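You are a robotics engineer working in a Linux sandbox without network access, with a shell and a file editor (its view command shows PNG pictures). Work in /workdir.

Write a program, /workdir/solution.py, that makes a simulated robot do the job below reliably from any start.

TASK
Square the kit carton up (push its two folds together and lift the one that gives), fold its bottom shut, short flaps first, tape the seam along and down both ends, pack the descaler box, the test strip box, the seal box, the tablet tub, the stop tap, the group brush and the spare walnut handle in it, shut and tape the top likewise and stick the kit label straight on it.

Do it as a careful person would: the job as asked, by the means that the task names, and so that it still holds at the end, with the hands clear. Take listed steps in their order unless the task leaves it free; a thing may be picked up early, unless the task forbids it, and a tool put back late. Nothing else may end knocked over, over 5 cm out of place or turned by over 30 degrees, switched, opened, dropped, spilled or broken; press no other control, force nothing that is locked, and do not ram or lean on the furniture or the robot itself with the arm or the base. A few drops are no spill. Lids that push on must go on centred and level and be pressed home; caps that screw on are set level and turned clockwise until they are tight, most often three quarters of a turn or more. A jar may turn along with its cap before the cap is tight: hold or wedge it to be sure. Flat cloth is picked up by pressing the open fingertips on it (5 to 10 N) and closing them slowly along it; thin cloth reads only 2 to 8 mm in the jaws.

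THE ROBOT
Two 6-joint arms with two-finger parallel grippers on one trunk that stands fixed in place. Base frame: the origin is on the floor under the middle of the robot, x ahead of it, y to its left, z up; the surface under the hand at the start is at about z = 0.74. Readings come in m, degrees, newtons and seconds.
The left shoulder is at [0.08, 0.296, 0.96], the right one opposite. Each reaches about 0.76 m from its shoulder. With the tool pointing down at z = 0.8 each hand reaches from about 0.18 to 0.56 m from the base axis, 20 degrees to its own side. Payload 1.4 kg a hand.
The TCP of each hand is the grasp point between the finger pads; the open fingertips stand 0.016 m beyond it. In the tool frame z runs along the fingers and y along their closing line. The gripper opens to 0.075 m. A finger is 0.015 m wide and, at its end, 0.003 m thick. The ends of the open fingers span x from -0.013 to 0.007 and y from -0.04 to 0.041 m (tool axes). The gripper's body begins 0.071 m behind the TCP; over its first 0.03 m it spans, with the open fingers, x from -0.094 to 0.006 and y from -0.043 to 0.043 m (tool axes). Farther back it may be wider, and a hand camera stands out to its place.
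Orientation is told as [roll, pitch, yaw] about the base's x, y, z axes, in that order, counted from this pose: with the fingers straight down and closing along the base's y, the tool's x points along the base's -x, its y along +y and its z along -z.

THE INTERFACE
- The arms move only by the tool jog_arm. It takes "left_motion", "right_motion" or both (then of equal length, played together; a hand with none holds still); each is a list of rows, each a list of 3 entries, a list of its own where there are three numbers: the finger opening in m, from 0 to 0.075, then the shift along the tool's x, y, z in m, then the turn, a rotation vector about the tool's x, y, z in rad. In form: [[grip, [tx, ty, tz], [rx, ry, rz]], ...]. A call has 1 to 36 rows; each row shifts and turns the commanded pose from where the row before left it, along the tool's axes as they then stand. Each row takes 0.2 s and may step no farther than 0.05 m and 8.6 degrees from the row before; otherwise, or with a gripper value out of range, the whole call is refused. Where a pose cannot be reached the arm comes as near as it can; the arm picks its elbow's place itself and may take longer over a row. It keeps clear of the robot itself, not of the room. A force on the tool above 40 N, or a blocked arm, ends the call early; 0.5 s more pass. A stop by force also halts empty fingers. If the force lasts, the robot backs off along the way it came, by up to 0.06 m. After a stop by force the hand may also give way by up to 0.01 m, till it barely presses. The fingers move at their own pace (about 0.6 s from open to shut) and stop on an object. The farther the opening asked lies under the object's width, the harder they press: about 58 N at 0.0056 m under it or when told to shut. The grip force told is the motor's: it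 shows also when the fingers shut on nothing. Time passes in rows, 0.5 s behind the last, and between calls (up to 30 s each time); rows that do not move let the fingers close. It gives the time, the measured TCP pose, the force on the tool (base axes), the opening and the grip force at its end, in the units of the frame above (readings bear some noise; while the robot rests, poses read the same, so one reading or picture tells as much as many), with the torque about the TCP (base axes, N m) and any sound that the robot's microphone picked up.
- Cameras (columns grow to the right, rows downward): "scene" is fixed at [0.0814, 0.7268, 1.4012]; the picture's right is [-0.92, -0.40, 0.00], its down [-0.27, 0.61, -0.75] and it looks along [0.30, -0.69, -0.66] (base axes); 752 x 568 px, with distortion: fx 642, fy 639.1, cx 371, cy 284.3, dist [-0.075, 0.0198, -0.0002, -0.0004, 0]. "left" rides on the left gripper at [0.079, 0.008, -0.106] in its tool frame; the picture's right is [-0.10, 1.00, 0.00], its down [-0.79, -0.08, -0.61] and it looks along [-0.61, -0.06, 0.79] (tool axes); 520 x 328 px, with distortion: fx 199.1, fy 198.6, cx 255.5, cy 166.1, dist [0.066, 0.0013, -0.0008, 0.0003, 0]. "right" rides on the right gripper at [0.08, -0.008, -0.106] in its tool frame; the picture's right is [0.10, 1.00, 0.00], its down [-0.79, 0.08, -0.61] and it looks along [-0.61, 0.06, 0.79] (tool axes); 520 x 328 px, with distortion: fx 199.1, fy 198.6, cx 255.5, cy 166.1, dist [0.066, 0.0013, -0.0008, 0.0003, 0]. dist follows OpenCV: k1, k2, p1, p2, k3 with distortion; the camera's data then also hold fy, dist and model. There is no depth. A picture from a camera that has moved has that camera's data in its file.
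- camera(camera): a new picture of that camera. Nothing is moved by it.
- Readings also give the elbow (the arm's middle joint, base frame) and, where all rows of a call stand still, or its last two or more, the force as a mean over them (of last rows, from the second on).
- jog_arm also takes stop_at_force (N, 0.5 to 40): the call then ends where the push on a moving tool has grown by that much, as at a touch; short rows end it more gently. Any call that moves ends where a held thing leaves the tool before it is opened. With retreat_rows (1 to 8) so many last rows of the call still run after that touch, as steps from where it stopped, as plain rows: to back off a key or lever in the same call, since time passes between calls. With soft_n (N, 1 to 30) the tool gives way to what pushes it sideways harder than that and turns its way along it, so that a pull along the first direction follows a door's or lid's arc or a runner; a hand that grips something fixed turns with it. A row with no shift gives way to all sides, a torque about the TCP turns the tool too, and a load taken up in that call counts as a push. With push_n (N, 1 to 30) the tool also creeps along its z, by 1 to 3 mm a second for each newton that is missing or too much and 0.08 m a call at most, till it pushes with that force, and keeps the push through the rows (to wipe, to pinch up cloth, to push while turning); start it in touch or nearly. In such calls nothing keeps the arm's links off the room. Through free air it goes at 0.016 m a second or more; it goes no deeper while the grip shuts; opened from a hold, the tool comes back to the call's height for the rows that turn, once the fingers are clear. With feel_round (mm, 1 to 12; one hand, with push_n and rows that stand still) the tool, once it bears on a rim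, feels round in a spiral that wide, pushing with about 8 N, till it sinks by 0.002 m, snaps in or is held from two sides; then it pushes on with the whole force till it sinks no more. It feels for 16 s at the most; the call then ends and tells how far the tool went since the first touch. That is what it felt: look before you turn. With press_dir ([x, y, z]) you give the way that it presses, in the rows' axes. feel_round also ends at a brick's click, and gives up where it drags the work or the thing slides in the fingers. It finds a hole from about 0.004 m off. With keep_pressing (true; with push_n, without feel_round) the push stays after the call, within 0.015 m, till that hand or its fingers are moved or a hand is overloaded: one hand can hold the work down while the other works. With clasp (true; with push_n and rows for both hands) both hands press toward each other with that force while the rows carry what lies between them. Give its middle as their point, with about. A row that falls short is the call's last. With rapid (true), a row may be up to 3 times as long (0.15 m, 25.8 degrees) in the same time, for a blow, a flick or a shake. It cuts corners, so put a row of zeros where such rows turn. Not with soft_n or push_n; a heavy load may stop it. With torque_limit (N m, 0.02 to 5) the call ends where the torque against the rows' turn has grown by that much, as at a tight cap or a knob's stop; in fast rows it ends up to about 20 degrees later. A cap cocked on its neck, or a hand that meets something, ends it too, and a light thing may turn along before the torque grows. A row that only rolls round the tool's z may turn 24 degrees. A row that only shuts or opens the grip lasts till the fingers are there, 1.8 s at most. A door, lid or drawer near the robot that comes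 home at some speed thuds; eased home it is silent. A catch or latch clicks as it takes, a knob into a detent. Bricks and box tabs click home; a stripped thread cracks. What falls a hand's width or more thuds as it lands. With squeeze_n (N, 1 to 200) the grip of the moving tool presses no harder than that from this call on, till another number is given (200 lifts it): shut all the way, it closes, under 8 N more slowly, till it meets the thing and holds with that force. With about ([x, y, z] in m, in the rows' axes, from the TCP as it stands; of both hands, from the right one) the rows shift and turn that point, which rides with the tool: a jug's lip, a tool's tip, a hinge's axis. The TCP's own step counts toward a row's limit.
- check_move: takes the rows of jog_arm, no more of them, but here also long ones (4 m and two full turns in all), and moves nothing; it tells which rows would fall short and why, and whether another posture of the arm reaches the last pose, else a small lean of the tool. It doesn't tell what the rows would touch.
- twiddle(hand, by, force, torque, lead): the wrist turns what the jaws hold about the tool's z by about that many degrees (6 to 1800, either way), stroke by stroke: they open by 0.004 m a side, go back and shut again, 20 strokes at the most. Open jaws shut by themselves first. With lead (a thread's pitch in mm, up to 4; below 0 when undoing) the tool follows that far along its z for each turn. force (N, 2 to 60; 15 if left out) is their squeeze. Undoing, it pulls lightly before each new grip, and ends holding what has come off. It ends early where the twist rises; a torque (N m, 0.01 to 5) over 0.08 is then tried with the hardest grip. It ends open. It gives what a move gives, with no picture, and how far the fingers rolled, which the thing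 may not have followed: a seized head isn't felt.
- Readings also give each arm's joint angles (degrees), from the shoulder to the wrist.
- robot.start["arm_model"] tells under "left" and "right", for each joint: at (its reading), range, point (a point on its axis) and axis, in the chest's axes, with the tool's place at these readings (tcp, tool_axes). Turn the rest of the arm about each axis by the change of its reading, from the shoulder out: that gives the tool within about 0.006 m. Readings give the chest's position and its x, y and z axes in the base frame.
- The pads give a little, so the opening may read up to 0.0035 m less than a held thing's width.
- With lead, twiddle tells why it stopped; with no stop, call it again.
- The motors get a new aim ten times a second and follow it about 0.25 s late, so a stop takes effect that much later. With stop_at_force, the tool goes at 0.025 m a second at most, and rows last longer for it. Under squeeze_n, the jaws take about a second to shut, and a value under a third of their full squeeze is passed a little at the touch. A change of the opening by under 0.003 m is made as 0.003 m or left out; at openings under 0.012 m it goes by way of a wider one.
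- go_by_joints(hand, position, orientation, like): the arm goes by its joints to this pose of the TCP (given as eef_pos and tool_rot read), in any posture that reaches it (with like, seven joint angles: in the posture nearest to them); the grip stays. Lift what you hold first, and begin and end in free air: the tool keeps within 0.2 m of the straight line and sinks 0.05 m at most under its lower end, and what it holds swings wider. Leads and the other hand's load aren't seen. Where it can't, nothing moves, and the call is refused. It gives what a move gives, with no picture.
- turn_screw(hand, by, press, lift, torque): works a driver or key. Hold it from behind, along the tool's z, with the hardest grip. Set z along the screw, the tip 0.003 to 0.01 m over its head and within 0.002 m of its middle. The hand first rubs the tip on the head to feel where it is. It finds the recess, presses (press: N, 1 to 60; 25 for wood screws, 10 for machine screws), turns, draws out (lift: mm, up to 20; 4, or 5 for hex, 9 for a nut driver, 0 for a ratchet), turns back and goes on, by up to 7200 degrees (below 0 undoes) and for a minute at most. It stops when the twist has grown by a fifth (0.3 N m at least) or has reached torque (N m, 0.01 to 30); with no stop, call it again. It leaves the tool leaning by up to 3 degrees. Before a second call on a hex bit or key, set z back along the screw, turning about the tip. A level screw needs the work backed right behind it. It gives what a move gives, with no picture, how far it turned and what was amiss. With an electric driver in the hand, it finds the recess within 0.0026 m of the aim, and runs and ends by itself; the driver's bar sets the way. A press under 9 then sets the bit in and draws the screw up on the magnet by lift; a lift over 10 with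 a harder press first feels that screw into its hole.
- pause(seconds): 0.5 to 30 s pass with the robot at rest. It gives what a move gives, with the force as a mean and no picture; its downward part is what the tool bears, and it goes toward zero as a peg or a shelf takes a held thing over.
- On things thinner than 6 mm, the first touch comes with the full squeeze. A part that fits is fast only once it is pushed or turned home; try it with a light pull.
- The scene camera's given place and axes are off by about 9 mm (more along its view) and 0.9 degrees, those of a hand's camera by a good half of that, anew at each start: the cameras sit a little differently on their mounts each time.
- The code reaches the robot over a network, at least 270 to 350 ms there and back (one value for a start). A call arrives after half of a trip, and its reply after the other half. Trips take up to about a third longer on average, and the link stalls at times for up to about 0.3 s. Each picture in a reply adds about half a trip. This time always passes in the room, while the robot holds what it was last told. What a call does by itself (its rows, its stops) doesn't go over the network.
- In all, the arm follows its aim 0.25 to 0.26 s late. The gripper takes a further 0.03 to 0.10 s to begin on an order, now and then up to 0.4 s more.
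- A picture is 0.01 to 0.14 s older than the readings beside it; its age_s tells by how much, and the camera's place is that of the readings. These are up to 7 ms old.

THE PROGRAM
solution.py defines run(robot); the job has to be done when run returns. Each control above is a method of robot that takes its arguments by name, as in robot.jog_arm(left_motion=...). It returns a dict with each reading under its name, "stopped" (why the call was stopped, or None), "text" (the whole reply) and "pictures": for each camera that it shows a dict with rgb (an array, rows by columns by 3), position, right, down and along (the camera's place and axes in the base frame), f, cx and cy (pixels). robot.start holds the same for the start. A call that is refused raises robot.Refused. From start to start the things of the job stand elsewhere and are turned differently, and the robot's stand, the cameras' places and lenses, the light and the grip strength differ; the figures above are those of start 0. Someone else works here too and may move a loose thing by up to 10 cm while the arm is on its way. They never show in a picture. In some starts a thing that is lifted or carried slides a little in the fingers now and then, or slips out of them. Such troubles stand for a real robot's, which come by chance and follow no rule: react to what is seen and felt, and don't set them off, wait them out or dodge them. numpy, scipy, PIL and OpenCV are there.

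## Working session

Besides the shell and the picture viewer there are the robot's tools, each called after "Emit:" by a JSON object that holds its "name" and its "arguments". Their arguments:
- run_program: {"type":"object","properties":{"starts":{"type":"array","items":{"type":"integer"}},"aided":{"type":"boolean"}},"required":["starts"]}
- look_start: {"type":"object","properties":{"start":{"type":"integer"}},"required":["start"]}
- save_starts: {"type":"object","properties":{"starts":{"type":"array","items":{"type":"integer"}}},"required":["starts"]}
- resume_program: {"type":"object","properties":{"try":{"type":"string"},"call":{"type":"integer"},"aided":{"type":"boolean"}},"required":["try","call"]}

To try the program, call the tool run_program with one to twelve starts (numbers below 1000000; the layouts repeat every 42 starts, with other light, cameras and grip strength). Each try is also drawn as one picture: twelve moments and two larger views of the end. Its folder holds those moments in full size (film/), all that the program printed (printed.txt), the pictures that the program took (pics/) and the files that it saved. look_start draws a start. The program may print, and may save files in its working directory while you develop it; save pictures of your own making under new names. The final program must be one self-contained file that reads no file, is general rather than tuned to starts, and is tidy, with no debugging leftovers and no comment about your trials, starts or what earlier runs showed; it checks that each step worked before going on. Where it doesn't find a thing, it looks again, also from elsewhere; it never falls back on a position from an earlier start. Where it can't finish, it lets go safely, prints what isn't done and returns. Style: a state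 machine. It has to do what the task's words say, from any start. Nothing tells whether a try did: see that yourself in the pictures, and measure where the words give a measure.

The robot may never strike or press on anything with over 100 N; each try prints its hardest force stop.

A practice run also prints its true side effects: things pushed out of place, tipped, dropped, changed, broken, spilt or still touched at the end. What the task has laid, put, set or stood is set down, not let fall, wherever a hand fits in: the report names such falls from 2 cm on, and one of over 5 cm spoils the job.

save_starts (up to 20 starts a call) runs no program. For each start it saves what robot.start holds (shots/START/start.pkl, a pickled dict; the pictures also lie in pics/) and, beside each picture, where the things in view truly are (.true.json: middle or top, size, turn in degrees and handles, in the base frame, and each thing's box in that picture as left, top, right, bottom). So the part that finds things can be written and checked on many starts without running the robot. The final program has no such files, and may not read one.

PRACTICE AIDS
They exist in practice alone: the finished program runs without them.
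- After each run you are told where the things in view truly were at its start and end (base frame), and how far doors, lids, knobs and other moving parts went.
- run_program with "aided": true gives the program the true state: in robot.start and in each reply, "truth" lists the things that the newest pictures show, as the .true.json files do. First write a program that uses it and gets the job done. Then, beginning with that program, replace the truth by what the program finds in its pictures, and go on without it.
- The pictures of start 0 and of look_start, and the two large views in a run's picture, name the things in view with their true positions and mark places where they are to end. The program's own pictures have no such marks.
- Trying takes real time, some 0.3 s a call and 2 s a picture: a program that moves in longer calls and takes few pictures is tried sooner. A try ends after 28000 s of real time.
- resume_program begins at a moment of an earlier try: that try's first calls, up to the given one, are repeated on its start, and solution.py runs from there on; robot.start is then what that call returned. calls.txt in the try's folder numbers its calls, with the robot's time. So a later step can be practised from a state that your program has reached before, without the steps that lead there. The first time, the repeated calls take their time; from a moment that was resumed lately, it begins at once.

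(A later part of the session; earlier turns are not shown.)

View /workdir/tmp/e.png

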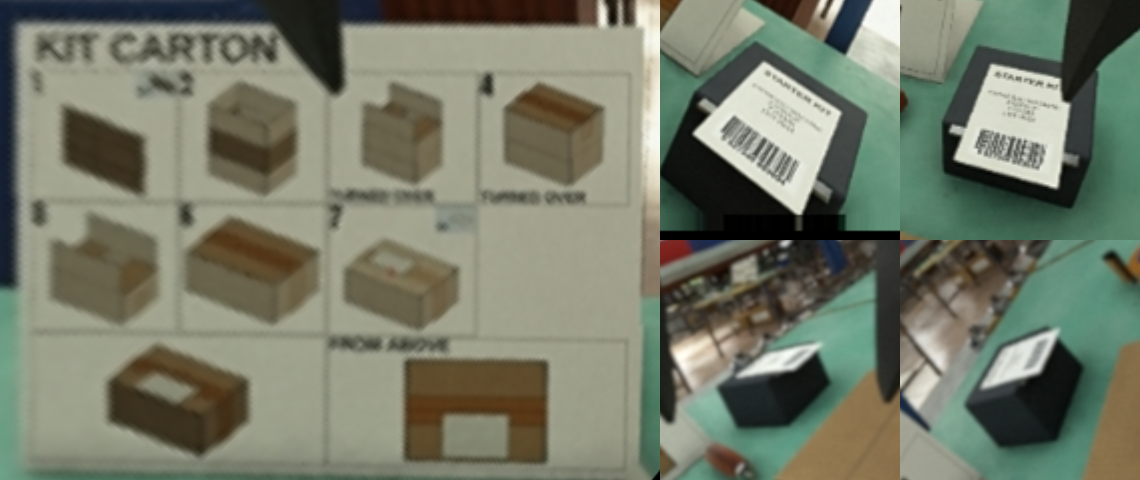

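```bash
cd /workdir && wc -l src/*.py && cat src/ORDER
```

```text
   158 src/camera.py
   187 src/carry.py
   240 src/core.py
   145 src/dev.py
     6 src/devtail.py
   308 src/fold.py
   145 src/job.py
   196 src/motion.py
    85 src/pack.py
   102 src/plan.py
   153 src/survey.py
   140 src/tape.py
   340 src/things.py
  2205 total
core.py
plan.py
motion.py
camera.py
things.py
survey.py
carry.py
fold.py
tape.py
pack.py
job.py
```

```bash
cd /workdir && cat src/core.py src/plan.py
```

```text
import re
from dataclasses import dataclass, replace
from itertools import product

import cv2
import numpy as np
from scipy import sparse
from scipy.optimize import least_squares
from scipy.spatial.transform import Rotation as Rot

# ---------------------------------------------------------------- geometry

X, Y, Z = np.eye(3)
DOWN = np.diag([-1.0, 1.0, -1.0])
HANDS = ("left", "right")
SIDE = {"left": 1.0, "right": -1.0}
OTHER = {"left": "right", "right": "left"}
TABLE = 0.74
FINGERTIP = 0.016
OPEN = 0.075


class Trouble(Exception):
    """A step did not work."""


def vec(*a):
    return np.array(a, float)


def norm(v, **options):
    return np.linalg.norm(v, axis=-1, **options)


def unit(v):
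    return np.asarray(v, float) / norm(v, keepdims=True)


def sin(degrees):
    return np.sin(np.radians(degrees))


def cos(degrees):
    return np.cos(np.radians(degrees))


def turn(axis, degrees):
    return Rot.from_rotvec(unit(axis) * np.radians(degrees)).as_matrix()


def rotvec(R):
    return Rot.from_matrix(R).as_rotvec()


def angle_between(Ra, Rb):
    return np.degrees(norm(rotvec(Ra.T @ Rb)))


def wrap(degrees, period=360.0):
    return (degrees + period / 2) % period - period / 2


def heading(degrees):
    return vec(cos(degrees), sin(degrees), 0)


def bearing(v):
    return np.degrees(np.arctan2(v[1], v[0]))


def on_table(p, height=0.0):
    return vec(p[0], p[1], TABLE + height)


def tool_axes(z, x):
    """Tool frame with the fingers along z and its x as near to the given x as can be."""
    z = unit(z)
    x = unit(x - np.dot(x, z) * z)
    return np.column_stack([x, np.cross(z, x), z])


@dataclass(frozen=True, eq=False)
class Pose:
    """A place and axes for the TCP, with the finger opening (None: as it is) and the wrench that the
    hand is to exert there (force, and torque about the TCP)."""
    p: np.ndarray
    R: np.ndarray
    grip: float = None
    wrench: np.ndarray = 0.0

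    def __add__(self, shift):
        return replace(self, p=self.p + shift)

    def __sub__(self, shift):
        return self + -shift

    def ahead(self, distance):
        return self + distance * self.R[:, 2]

    def opened(self, gap):
        return replace(self, grip=gap)

    def pushing(self, force, at=None):
        at = self.tip if at is None else at
        return replace(self, wrench=self.wrench + np.r_[force, np.cross(at - self.p, force)])

    def slack(self):
        return Pose(self.p, self.R)

    @property
    def tip(self):
        return self.p + FINGERTIP * self.R[:, 2]


def tip_at(tip, R):
    return Pose(tip - FINGERTIP * R[:, 2], R)


def line(a, b, step=0.03, turn_step=7.0, count=None):
    """Poses from a (left out) to b on a straight line."""
    rv = rotvec(a.R.T @ b.R)
    n = count or int(np.ceil(max(norm(b.p - a.p) / step, np.degrees(norm(rv)) / turn_step, 1)))
    return [Pose(a.p + k * (b.p - a.p), a.R @ Rot.from_rotvec(k * rv).as_matrix(), b.grip,
                 a.wrench + k * (b.wrench - a.wrench)) for k in np.arange(1, n + 1) / n]


# ---------------------------------------------------------------- arm kinematics

UPPER, FORE, FORE_BEND, LINK = 0.264, np.hypot(0.245, 0.06), np.arctan2(0.06, 0.245), 0.0743
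WRIST_TO_TCP = vec(0.044, 0, 0.166)
LOW, HIGH = vec(-148, -88, 24, -88, 2, -118), vec(173, 118, 175, 88, 178, 118)
STIFFNESS = np.radians(vec(80, 80, 80, 10, 10, 10))     # of the motors, N m per degree
GIVE = vec(0, 0.055, 0.02, 0.35, 1.05, 0.8)             # behind the motors, degrees per N m
FRICTION = vec(0.11, 0.31, 0.25, 0.35, 0.25, 0.2)       # degrees that a joint stays behind


class Arm:
    """Kinematics of an arm as drawn. Joint angles are in degrees, one set or rows of them."""

    def __init__(self, hand):
        self.side = SIDE[hand]
        self.base = vec(0.06, 0.3 * self.side, 0.96)

    def chain(self, q):
        """The TCP's place and axes, and a point on each joint's axis with that axis."""
        s = self.side
        a = np.radians(q).T[..., None]
        out = np.cos(a[0]) * X - s * np.sin(a[0]) * Y
        normal = s * np.sin(a[0]) * X + np.cos(a[0]) * Y
        way = lambda t: np.sin(t) * out + np.cos(t) * Z
        shoulder = self.base + 0.02 * out
        elbow = shoulder + UPPER * way(a[1])
        knuckle = elbow + FORE * way(a[1] + a[2] - FORE_BEND)
        pitch = a[1] + a[2] + a[3]
        link, x0 = way(pitch), way(pitch + np.pi / 2)
        wrist = knuckle + LINK * link
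        swing = s * (a[4] - np.pi / 2)
        z = np.cos(swing) * link + np.sin(swing) * normal
        y0 = np.cos(swing) * normal - np.sin(swing) * link
        x = np.cos(a[5]) * x0 - s * np.sin(a[5]) * y0
        y = np.cos(a[5]) * y0 + s * np.sin(a[5]) * x0
        R = np.stack([x, y, z], -1)
        points = np.stack([self.base + 0 * out, shoulder, elbow, knuckle, wrist, wrist], -2)
        axes = np.stack([0 * out - s * Z, normal, normal, normal, -s * x0, -s * z], -2)
        return wrist + R @ WRIST_TO_TCP, R, points, axes

    def forward(self, q):
        return Pose(*self.chain(q)[:2])

    def inverse(self, pose):
        """Joint angles for a pose, limits not heeded; None beyond the arm's length."""
        s, R = self.side, pose.R
        w = pose.p - R @ WRIST_TO_TCP - self.base
        out = heading(bearing(w))
        z = R[:, 2]
        swing = np.arcsin(np.clip(z[1] * out[0] - z[0] * out[1], -1, 1))
        pitch = np.arctan2(z @ out, z[2]) % (2 * np.pi)
        r = w @ out - 0.02 - LINK * np.sin(pitch)
        h = w[2] - LINK * np.cos(pitch)
        c = (r * r + h * h - UPPER ** 2 - FORE ** 2) / (2 * UPPER * FORE)
        if abs(c) > 1:
            return None
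        bend = np.arccos(c)
        lift = np.arctan2(r, h) - np.arctan2(FORE * np.sin(bend), UPPER + FORE * np.cos(bend))
        elbow = bend + FORE_BEND
        x0 = np.cos(pitch) * out - np.sin(pitch) * Z
        roll = np.arctan2(s * (R[:, 1] @ x0), R[:, 0] @ x0)
        return vec(-s * bearing(w), np.degrees(lift), np.degrees(elbow), wrap(np.degrees(pitch - lift - elbow)),
                   90 + s * np.degrees(swing), np.degrees(roll))

    def jacobian(self, q):
        """Shift of the TCP and turn of the tool per radian, a row for each joint."""
        p, _, points, axes = self.chain(q)
        return np.hstack([np.cross(axes, p - points), axes])

    def weight(self, q):
        """The torque of the arm's own weight on each joint."""
        p, R, points, axes = Arm.chain(self, q)
        middles = np.stack([points[..., 1:3, :].mean(-2), points[..., 2:4, :].mean(-2), points[..., 3, :],
                            points[..., 4, :], p + R @ vec(-0.035, 0, -0.11)], -2)
        borne = np.triu(np.ones((6, 6)))[:, 1:] * vec(11.8, 8.3, 4.4, 3.4, 8.8)
        levers = borne @ middles - borne.sum(1)[:, None] * points
        return axes[..., 1] * levers[..., 0] - axes[..., 0] * levers[..., 1]


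class TrueArm(Arm):
    """The arm as it really moves for given motor angles: its joints are offset and sag, its foot is shifted."""

    def __init__(self, hand, offset=0.0, shift=0.0):
        super().__init__(hand)
        self.base = self.base + shift
        self.offset = offset

    def chain(self, q):
        return super().chain(q + self.offset + GIVE * self.weight(q))

    def inverse(self, pose):
        q = super().inverse(pose)
        return None if q is None else q - self.offset - GIVE * self.weight(q - self.offset)

    def reach(self, pose):
        """Degrees left to the nearest joint limit or to the stretched arm; below 0 when out of reach."""
        q = self.inverse(pose)
        return -50.0 if q is None else min((q - LOW).min(), (HIGH - q).min())

    def solve(self, pose):
        """Motor angles for the pose or for the nearest one allowed; the place counts more than the turn."""
        q, inward = self.inverse(pose), pose
        if q is not None and (q > LOW + 1).all() and (q < HIGH - 1).all():
            return q
        while q is None:
            inward = inward + 0.02 * unit(self.base - inward.p + pose.R @ WRIST_TO_TCP)
            q = self.inverse(inward)

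        def miss(q):
            got = self.forward(q)
            return np.r_[(got.p - pose.p) * 10, rotvec(got.R @ pose.R.T)]
        return least_squares(miss, np.clip(q, LOW + 1.01, HIGH - 1.01), bounds=(LOW + 1, HIGH - 1), xtol=1e-5).x


# ---------------------------------------------------------------- ways through free air

FINGER_BALLS = np.array([[-0.003, 0.002, 0.009, 0.008], [-0.008, 0.005, -0.008, 0.013], [-0.018, 0.007, -0.03, 0.02],
                         [-0.02, 0.004, -0.055, 0.024], [-0.055, 0.004, -0.058, 0.024]])
HAND_BALLS = np.array([[-0.044 + x, y, -0.087, 0.03] for x in (-0.027, 0.027) for y in (-0.02, 0.02)]
                      + [[-0.044, 0, -0.125, 0.038], [0.085, 0, -0.112, 0.024], [0.045, 0, -0.122, 0.014],
                         [0.012, 0, -0.132, 0.016]])
LINK_RADII = vec(0.045, 0.045, 0.045, 0.055, 0.055, 0.05, 0.045, 0.045, 0.042, 0.042)
NO_BALLS = np.zeros((0, 4))
JOINT_LEVERS = np.radians(vec(0.4, 0.4, 0.35, 0.25, 0.2, 0.12))


def hand_balls(gap, held=NO_BALLS):
    """The hand and what it holds as balls (x, y, z, radius) in the tool's axes."""
    finger = FINGER_BALLS + [0, gap / 2, 0, 0]
    return np.vstack([finger, finger * [1, -1, 1, 1], HAND_BALLS, held])


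def arm_balls(arm, q, tool):
    """Middles (one set for each row of joint angles) and radii of the balls that cover an arm."""
    p, R, points, axes = arm.chain(np.atleast_2d(q))
    shoulder, elbow, knuckle, wrist = points[:, 1:5].transpose(1, 0, 2)
    links = [shoulder + k * (elbow - shoulder) for k in (0.3, 0.53, 0.77, 1)]
    links += [elbow + k * (knuckle - elbow) for k in (0.25, 0.5, 0.75, 1)]
    links += [wrist, wrist + 0.05 * arm.side * axes[:, 4]]
    middles = np.concatenate([np.stack(links, 1), p[:, None] + tool[:, :3] @ R.transpose(0, 2, 1)], 1)
    return middles, np.r_[LINK_RADII, tool[:, 3]]


def block(middle, yaw, size):
    """An upright obstacle that stands on the table, as its foot's middle, its axes and half its extent."""
    return on_table(middle), turn(Z, yaw), vec(size[0] / 2, size[1] / 2, size[2])


def grown(obstacle, by):
    return obstacle[0], obstacle[1], obstacle[2] + by


STAND = [(vec(0, 0, 0.872), np.eye(3), vec(0.16, 0.45, 0.018)), (vec(0, 0, 0.7), np.eye(3), vec(0.11, 0.4, 0.16)),
         (vec(0, 0, 1.0), np.eye(3), vec(0.035, 0.035, 0.6))]


def distance_to(points, obstacle):
    middle, axes, half = obstacle
    d = np.abs((points - middle) @ axes) - half
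    return norm(np.maximum(d, 0)) + np.minimum(d.max(-1), 0)


def clearance(middles, radii, blocks, balls=None, low=False, sunk=0.0):
    """For each set of balls, the least distance to the table, the blocks and the other arm's balls.
    With `low`, the fingers' ends may touch the table, which counts as `sunk` lower."""
    least = middles[..., 2] - TABLE + sunk + 0.04 * low * (radii < 0.015)
    for obstacle in blocks:
        least = np.minimum(least, distance_to(middles, obstacle))
    if balls is not None:
        others, sizes = balls
        squares = ((middles ** 2).sum(-1)[..., None] + (others ** 2).sum(-1)[..., None, :]
                   - 2 * middles @ others.swapaxes(-1, -2))
        least = np.minimum(least, (np.sqrt(np.maximum(squares, 0)) - sizes).min(-1))
    return (least - radii).min(-1)


def joint_distance(qa, qb):
    return norm((qb - qa) * JOINT_LEVERS)


def find_way(qa, qb, room, margin=0.025):
    """Corners of a way in joint space on which room(q) keeps the margin (less near ends that do not have it)."""
    ends = room(np.array([qa, qb]))

    def shortfall(corners):
        q = np.vstack([np.linspace(a, b, int(joint_distance(a, b) / 0.015) + 2) for a, b in zip(corners, corners[1:])])
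        asked = np.minimum(margin, np.minimum(ends[0] - 0.003 + 0.1 * joint_distance(q, qa),
                                              ends[1] - 0.003 + 0.1 * joint_distance(q, qb)))
        return np.maximum(asked - room(q), 0).sum()

    def cost(via):
        corners = [qa, *via, qb]
        return 200 * shortfall(corners) + sum(joint_distance(a, b) for a, b in zip(corners, corners[1:]))

    if shortfall([qa, qb]) == 0:
        return [qa, qb]
    chance = np.random.default_rng(0)
    allowed = lambda q: np.clip(q, LOW + 4, HIGH - 4)
    best = None
    for count, spread in ((1, 20), (2, 20), (2, 35), (3, 30), (3, 45), (4, 45)):
        straight = np.linspace(qa, qb, count + 2)[1:-1]
        via = min((allowed(straight + chance.normal(0, spread, 6) + chance.normal(0, spread / 2, (count, 6)))
                   for _ in range(50)), key=cost)
        least = cost(via)
        for size in np.geomspace(15, 3, 130):
            other = allowed(via + chance.normal(0, size, via.shape) * (chance.random(via.shape) < 0.4))
            price = cost(other)
            if price < least:
                least, via = price, other
        if best is None or least < best[0]:
            best = least, [qa, *via, qb]
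        if shortfall(best[1]) < 0.003:
            break
    return best[1] if shortfall(best[1]) < 0.04 else None
```

```bash
cd /workdir && cat src/motion.py
```

```text
# ---------------------------------------------------------------- moving the arms

class Hand:
    """What is known of one hand: where it is meant to be and what it was last told."""

    def __init__(self, name, start):
        self.name = name
        self.drawn, self.arm = Arm(name), TrueArm(name)
        self.holds, self.held, self.load = None, NO_BALLS, (0.0, np.zeros(3))
        self.grip = min(OPEN, float(start[name + "_finger_gap"]))
        self.read(start)
        self.restart()

    def read(self, reply):
        rot = Rot.from_euler("xyz", reply[self.name + "_tool_rot"], degrees=True).as_matrix() @ DOWN
        self.reading = Pose(vec(*reply[self.name + "_eef_pos"]), rot)
        self.q = self.drawn.inverse(self.reading)
        if self.q is None:
            self.q = np.delete(vec(*reply[self.name + "_joint angles"]), 2)
        self.gap = reply[self.name + "_finger_gap"]

    def restart(self):
        """Takes up from where the hand has come to rest."""
        self.command, self.wanted = self.reading, self.q
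        self.bias, self.drift, self.torque = np.zeros((3, 6))
        self.aim = self.pose

    @property
    def pose(self):
        return self.arm.forward(self.q - GIVE * self.torque)

    def ask(self, pose):
        """The command that makes the soft joints come to rest at this pose, with its wrench and their friction."""
        q = self.arm.solve(pose)
        weight, middle = self.load
        self.torque = self.arm.jacobian(q) @ pose.pushing(weight * Z, pose.p + pose.R @ middle).wrench
        q = q + GIVE * self.torque
        self.drift = np.clip(self.drift + (q - self.wanted) / 0.3, -1, 1)
        self.aim, self.wanted = replace(pose, grip=None), q
        q = q + self.torque / STIFFNESS + FRICTION * self.drift + self.bias
        return self.drawn.forward(np.clip(q, LOW + 0.5, HIGH - 0.5)).opened(pose.grip)

    def rows(self, commands):
        rows = []
        for to in commands:
            p, R = self.command.p, self.command.R
            self.grip = self.grip if to.grip is None else float(to.grip)
            rows.append([self.grip, (R.T @ (to.p - p)).tolist(), rotvec(R.T @ to.R).tolist()])
            self.command = to
        return rows

    def correct(self, gain, most):
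        """Asks the joints for more where they have fallen behind, up to a force of about `most`."""
        bias = self.bias + gain * (self.wanted - self.q)
        levers = norm(self.arm.jacobian(self.q)[:, :3]) + 0.03
        self.bias = bias / max(1.0, (np.abs(bias) * STIFFNESS / levers).max() / most)

    def balls(self, q=None):
        return arm_balls(self.arm, self.q if q is None else q, hand_balls(max(self.grip, self.gap), self.held))


class Rig:
    """The two arms, moved along paths of true poses."""

    def __init__(self, robot):
        self.robot = robot
        self.reply = robot.start
        self.hands = {name: Hand(name, robot.start) for name in HANDS}
        self.left, self.right = self.hands.values()
        self.heard = ""

    def obstacles(self, without=()):
        return []

    def take(self, reply):
        self.reply = reply
        self.heard += " " + str(reply.get("heard") or "")
        for hand in self.hands.values():
            hand.read(reply)
        return reply

    def other(self, hand):
        return self.hands[OTHER[hand.name]]

    def send(self, commands, carrying, options):
        """Sends the commands of one or both hands in as many rows and calls as they take.
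        Unless something is carried, a thing that leaves the fingers does not end the move."""
        while len(next(iter(commands.values()))):
            steps = {hand: [] for hand in commands}
            for together in zip(*commands.values()):
                legs = [(steps[hand][-1] if steps[hand] else hand.command, to) for hand, to in zip(commands, together)]
                count = max(len(line(*leg, 0.049, 8.5)) for leg in legs)
                for hand, leg in zip(commands, legs):
                    steps[hand] += line(*leg, count=count)
            motion = {hand.name + "_motion": hand.rows(steps[hand][:36]) for hand in commands}
            reply = self.take(self.robot.jog_arm(**motion, **options))
            stopped, done = reply["stopped"], 36
            if stopped and (carrying or "left the tool" not in stopped):
                for hand in commands:
                    hand.restart()
                raise Trouble(f"the move was stopped: {stopped}")
            if stopped:
                done = int(re.search(r"row (\d+)", stopped).group(1))
            for hand in commands:
                if stopped or f"{hand.name} hand out of reach" in reply["text"]:
                    hand.command = hand.reading
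            commands = {hand: steps[hand][done:] for hand in commands}

    def play(self, paths, carrying=False, **options):
        """Runs a path for one or both hands; the shorter one waits at its end."""
        n = max(map(len, paths.values()))
        self.send({hand: [hand.ask(pose) for pose in list(path) + [path[-1]] * (n - len(path))]
                   for hand, path in paths.items()}, carrying, options)

    def move(self, hand, *poses, step=0.03, turn_step=7.0, **options):
        """Straight lines through these poses."""
        corners = (hand.aim,) + poses
        self.play({hand: sum((line(a, b, step, turn_step) for a, b in zip(corners, poses)), [])}, **options)

    def both(self, poses, count=None, **options):
        """A straight line for each hand, at the same time."""
        count = count or max(len(line(hand.aim, pose)) for hand, pose in poses.items())
        self.play({hand: line(hand.aim, pose, count=count) for hand, pose in poses.items()}, **options)

    def track(self, paths, chunk=2, most=12.0, **options):
        """Follows the paths in short calls, and after each makes up for what has held the hands back."""
        for k in range(0, max(map(len, paths.values())), chunk):
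            self.play({hand: path[k:k + chunk] or path[-1:] for hand, path in paths.items()}, **options)
            for hand in paths:
                hand.correct(0.7, most)

    def settle(self, *hands, within=0.0015, **options):
        """Brings hands that hang free closer to their aim."""
        for _ in range(3):
            off = [hand for hand in hands if norm(hand.pose.p - hand.aim.p) > within and hand.arm.reach(hand.aim) > 1]
            if not off:
                return
            for hand in off:
                hand.correct(0.8, 4.0)
            self.play({hand: [hand.aim] for hand in off}, **options)

    def set_grip(self, hand, gap, **options):
        self.play({hand: [hand.aim.opened(gap)]}, **options)

    def room(self, hand, q, without=()):
        """The free room round an arm at these joint angles."""
        return clearance(*hand.balls(q), STAND + self.obstacles(without), self.other(hand).balls())

    def ease(self, paths, without=(), gap=0.0, floor=-1.0, touch=0.0):
        """The least margin that these poses of one or both hands leave, to obstacles and, at 2.5 mm a degree,
        to the joints' limits. Once it is under `floor`, it isn't worked out further. Obstacles count as `touch` smaller."""
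        least, angles = 0.04, {}
        for hand, poses in paths.items():
            least = min([least] + [hand.arm.reach(pose) / 400 for pose in poses])
            if least < max(floor, -0.1):
                return least
            angles[hand] = np.array([hand.arm.inverse(pose) for pose in poses])
        obstacles, balls = [(middle, axes, half - touch) for middle, axes, half in self.obstacles(without)], None
        for hand, q in angles.items():
            own = arm_balls(hand.arm, q, hand_balls(gap, hand.held))
            least, balls = min(least, clearance(*own, STAND + obstacles, balls, low=True, sunk=touch).min()), own
        return least

    def easiest(self, choices, paths_of, cost=lambda choice: 0.0, **options):
        """The choice whose poses leave the most margin, less its cost; and that margin."""
        best, worth, margin = None, -1.0, -1.0
        for choice in sorted(choices, key=cost):
            if 0.04 - cost(choice) <= worth:
                break
            ease = self.ease(paths_of(choice), floor=worth + cost(choice), **options)
            if ease - cost(choice) > worth:
                best, worth, margin = choice, ease - cost(choice), ease
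        return best, margin

    def swing(self, hand, pose, without=(), **options):
        """Takes a hand to this pose through free air."""
        qa, qb = hand.arm.solve(hand.aim), hand.arm.solve(pose)
        corners = find_way(qa, qb, lambda q: self.room(hand, q, without))
        if corners is None:
            raise Trouble(f"no free way for the {hand.name} arm")
        path = []
        for a, b in zip(corners, corners[1:]):
            for n in range(1, 200):
                p, R = hand.arm.chain(np.linspace(a, b, n + 1))[:2]
                turns = np.degrees(norm(rotvec(R[1:] @ R[:-1].transpose(0, 2, 1))))
                if norm(np.diff(p, axis=0)).max() < 0.04 and turns.max() < 8:
                    break
            path += [Pose(*at) for at in zip(p[1:], R[1:])]
            path.append(path[-1])
        hand.bias = np.zeros(6)
        self.play({hand: path[:-2] + [pose]}, **options)

    def pause(self, seconds):
        self.take(self.robot.pause(seconds=seconds))
```

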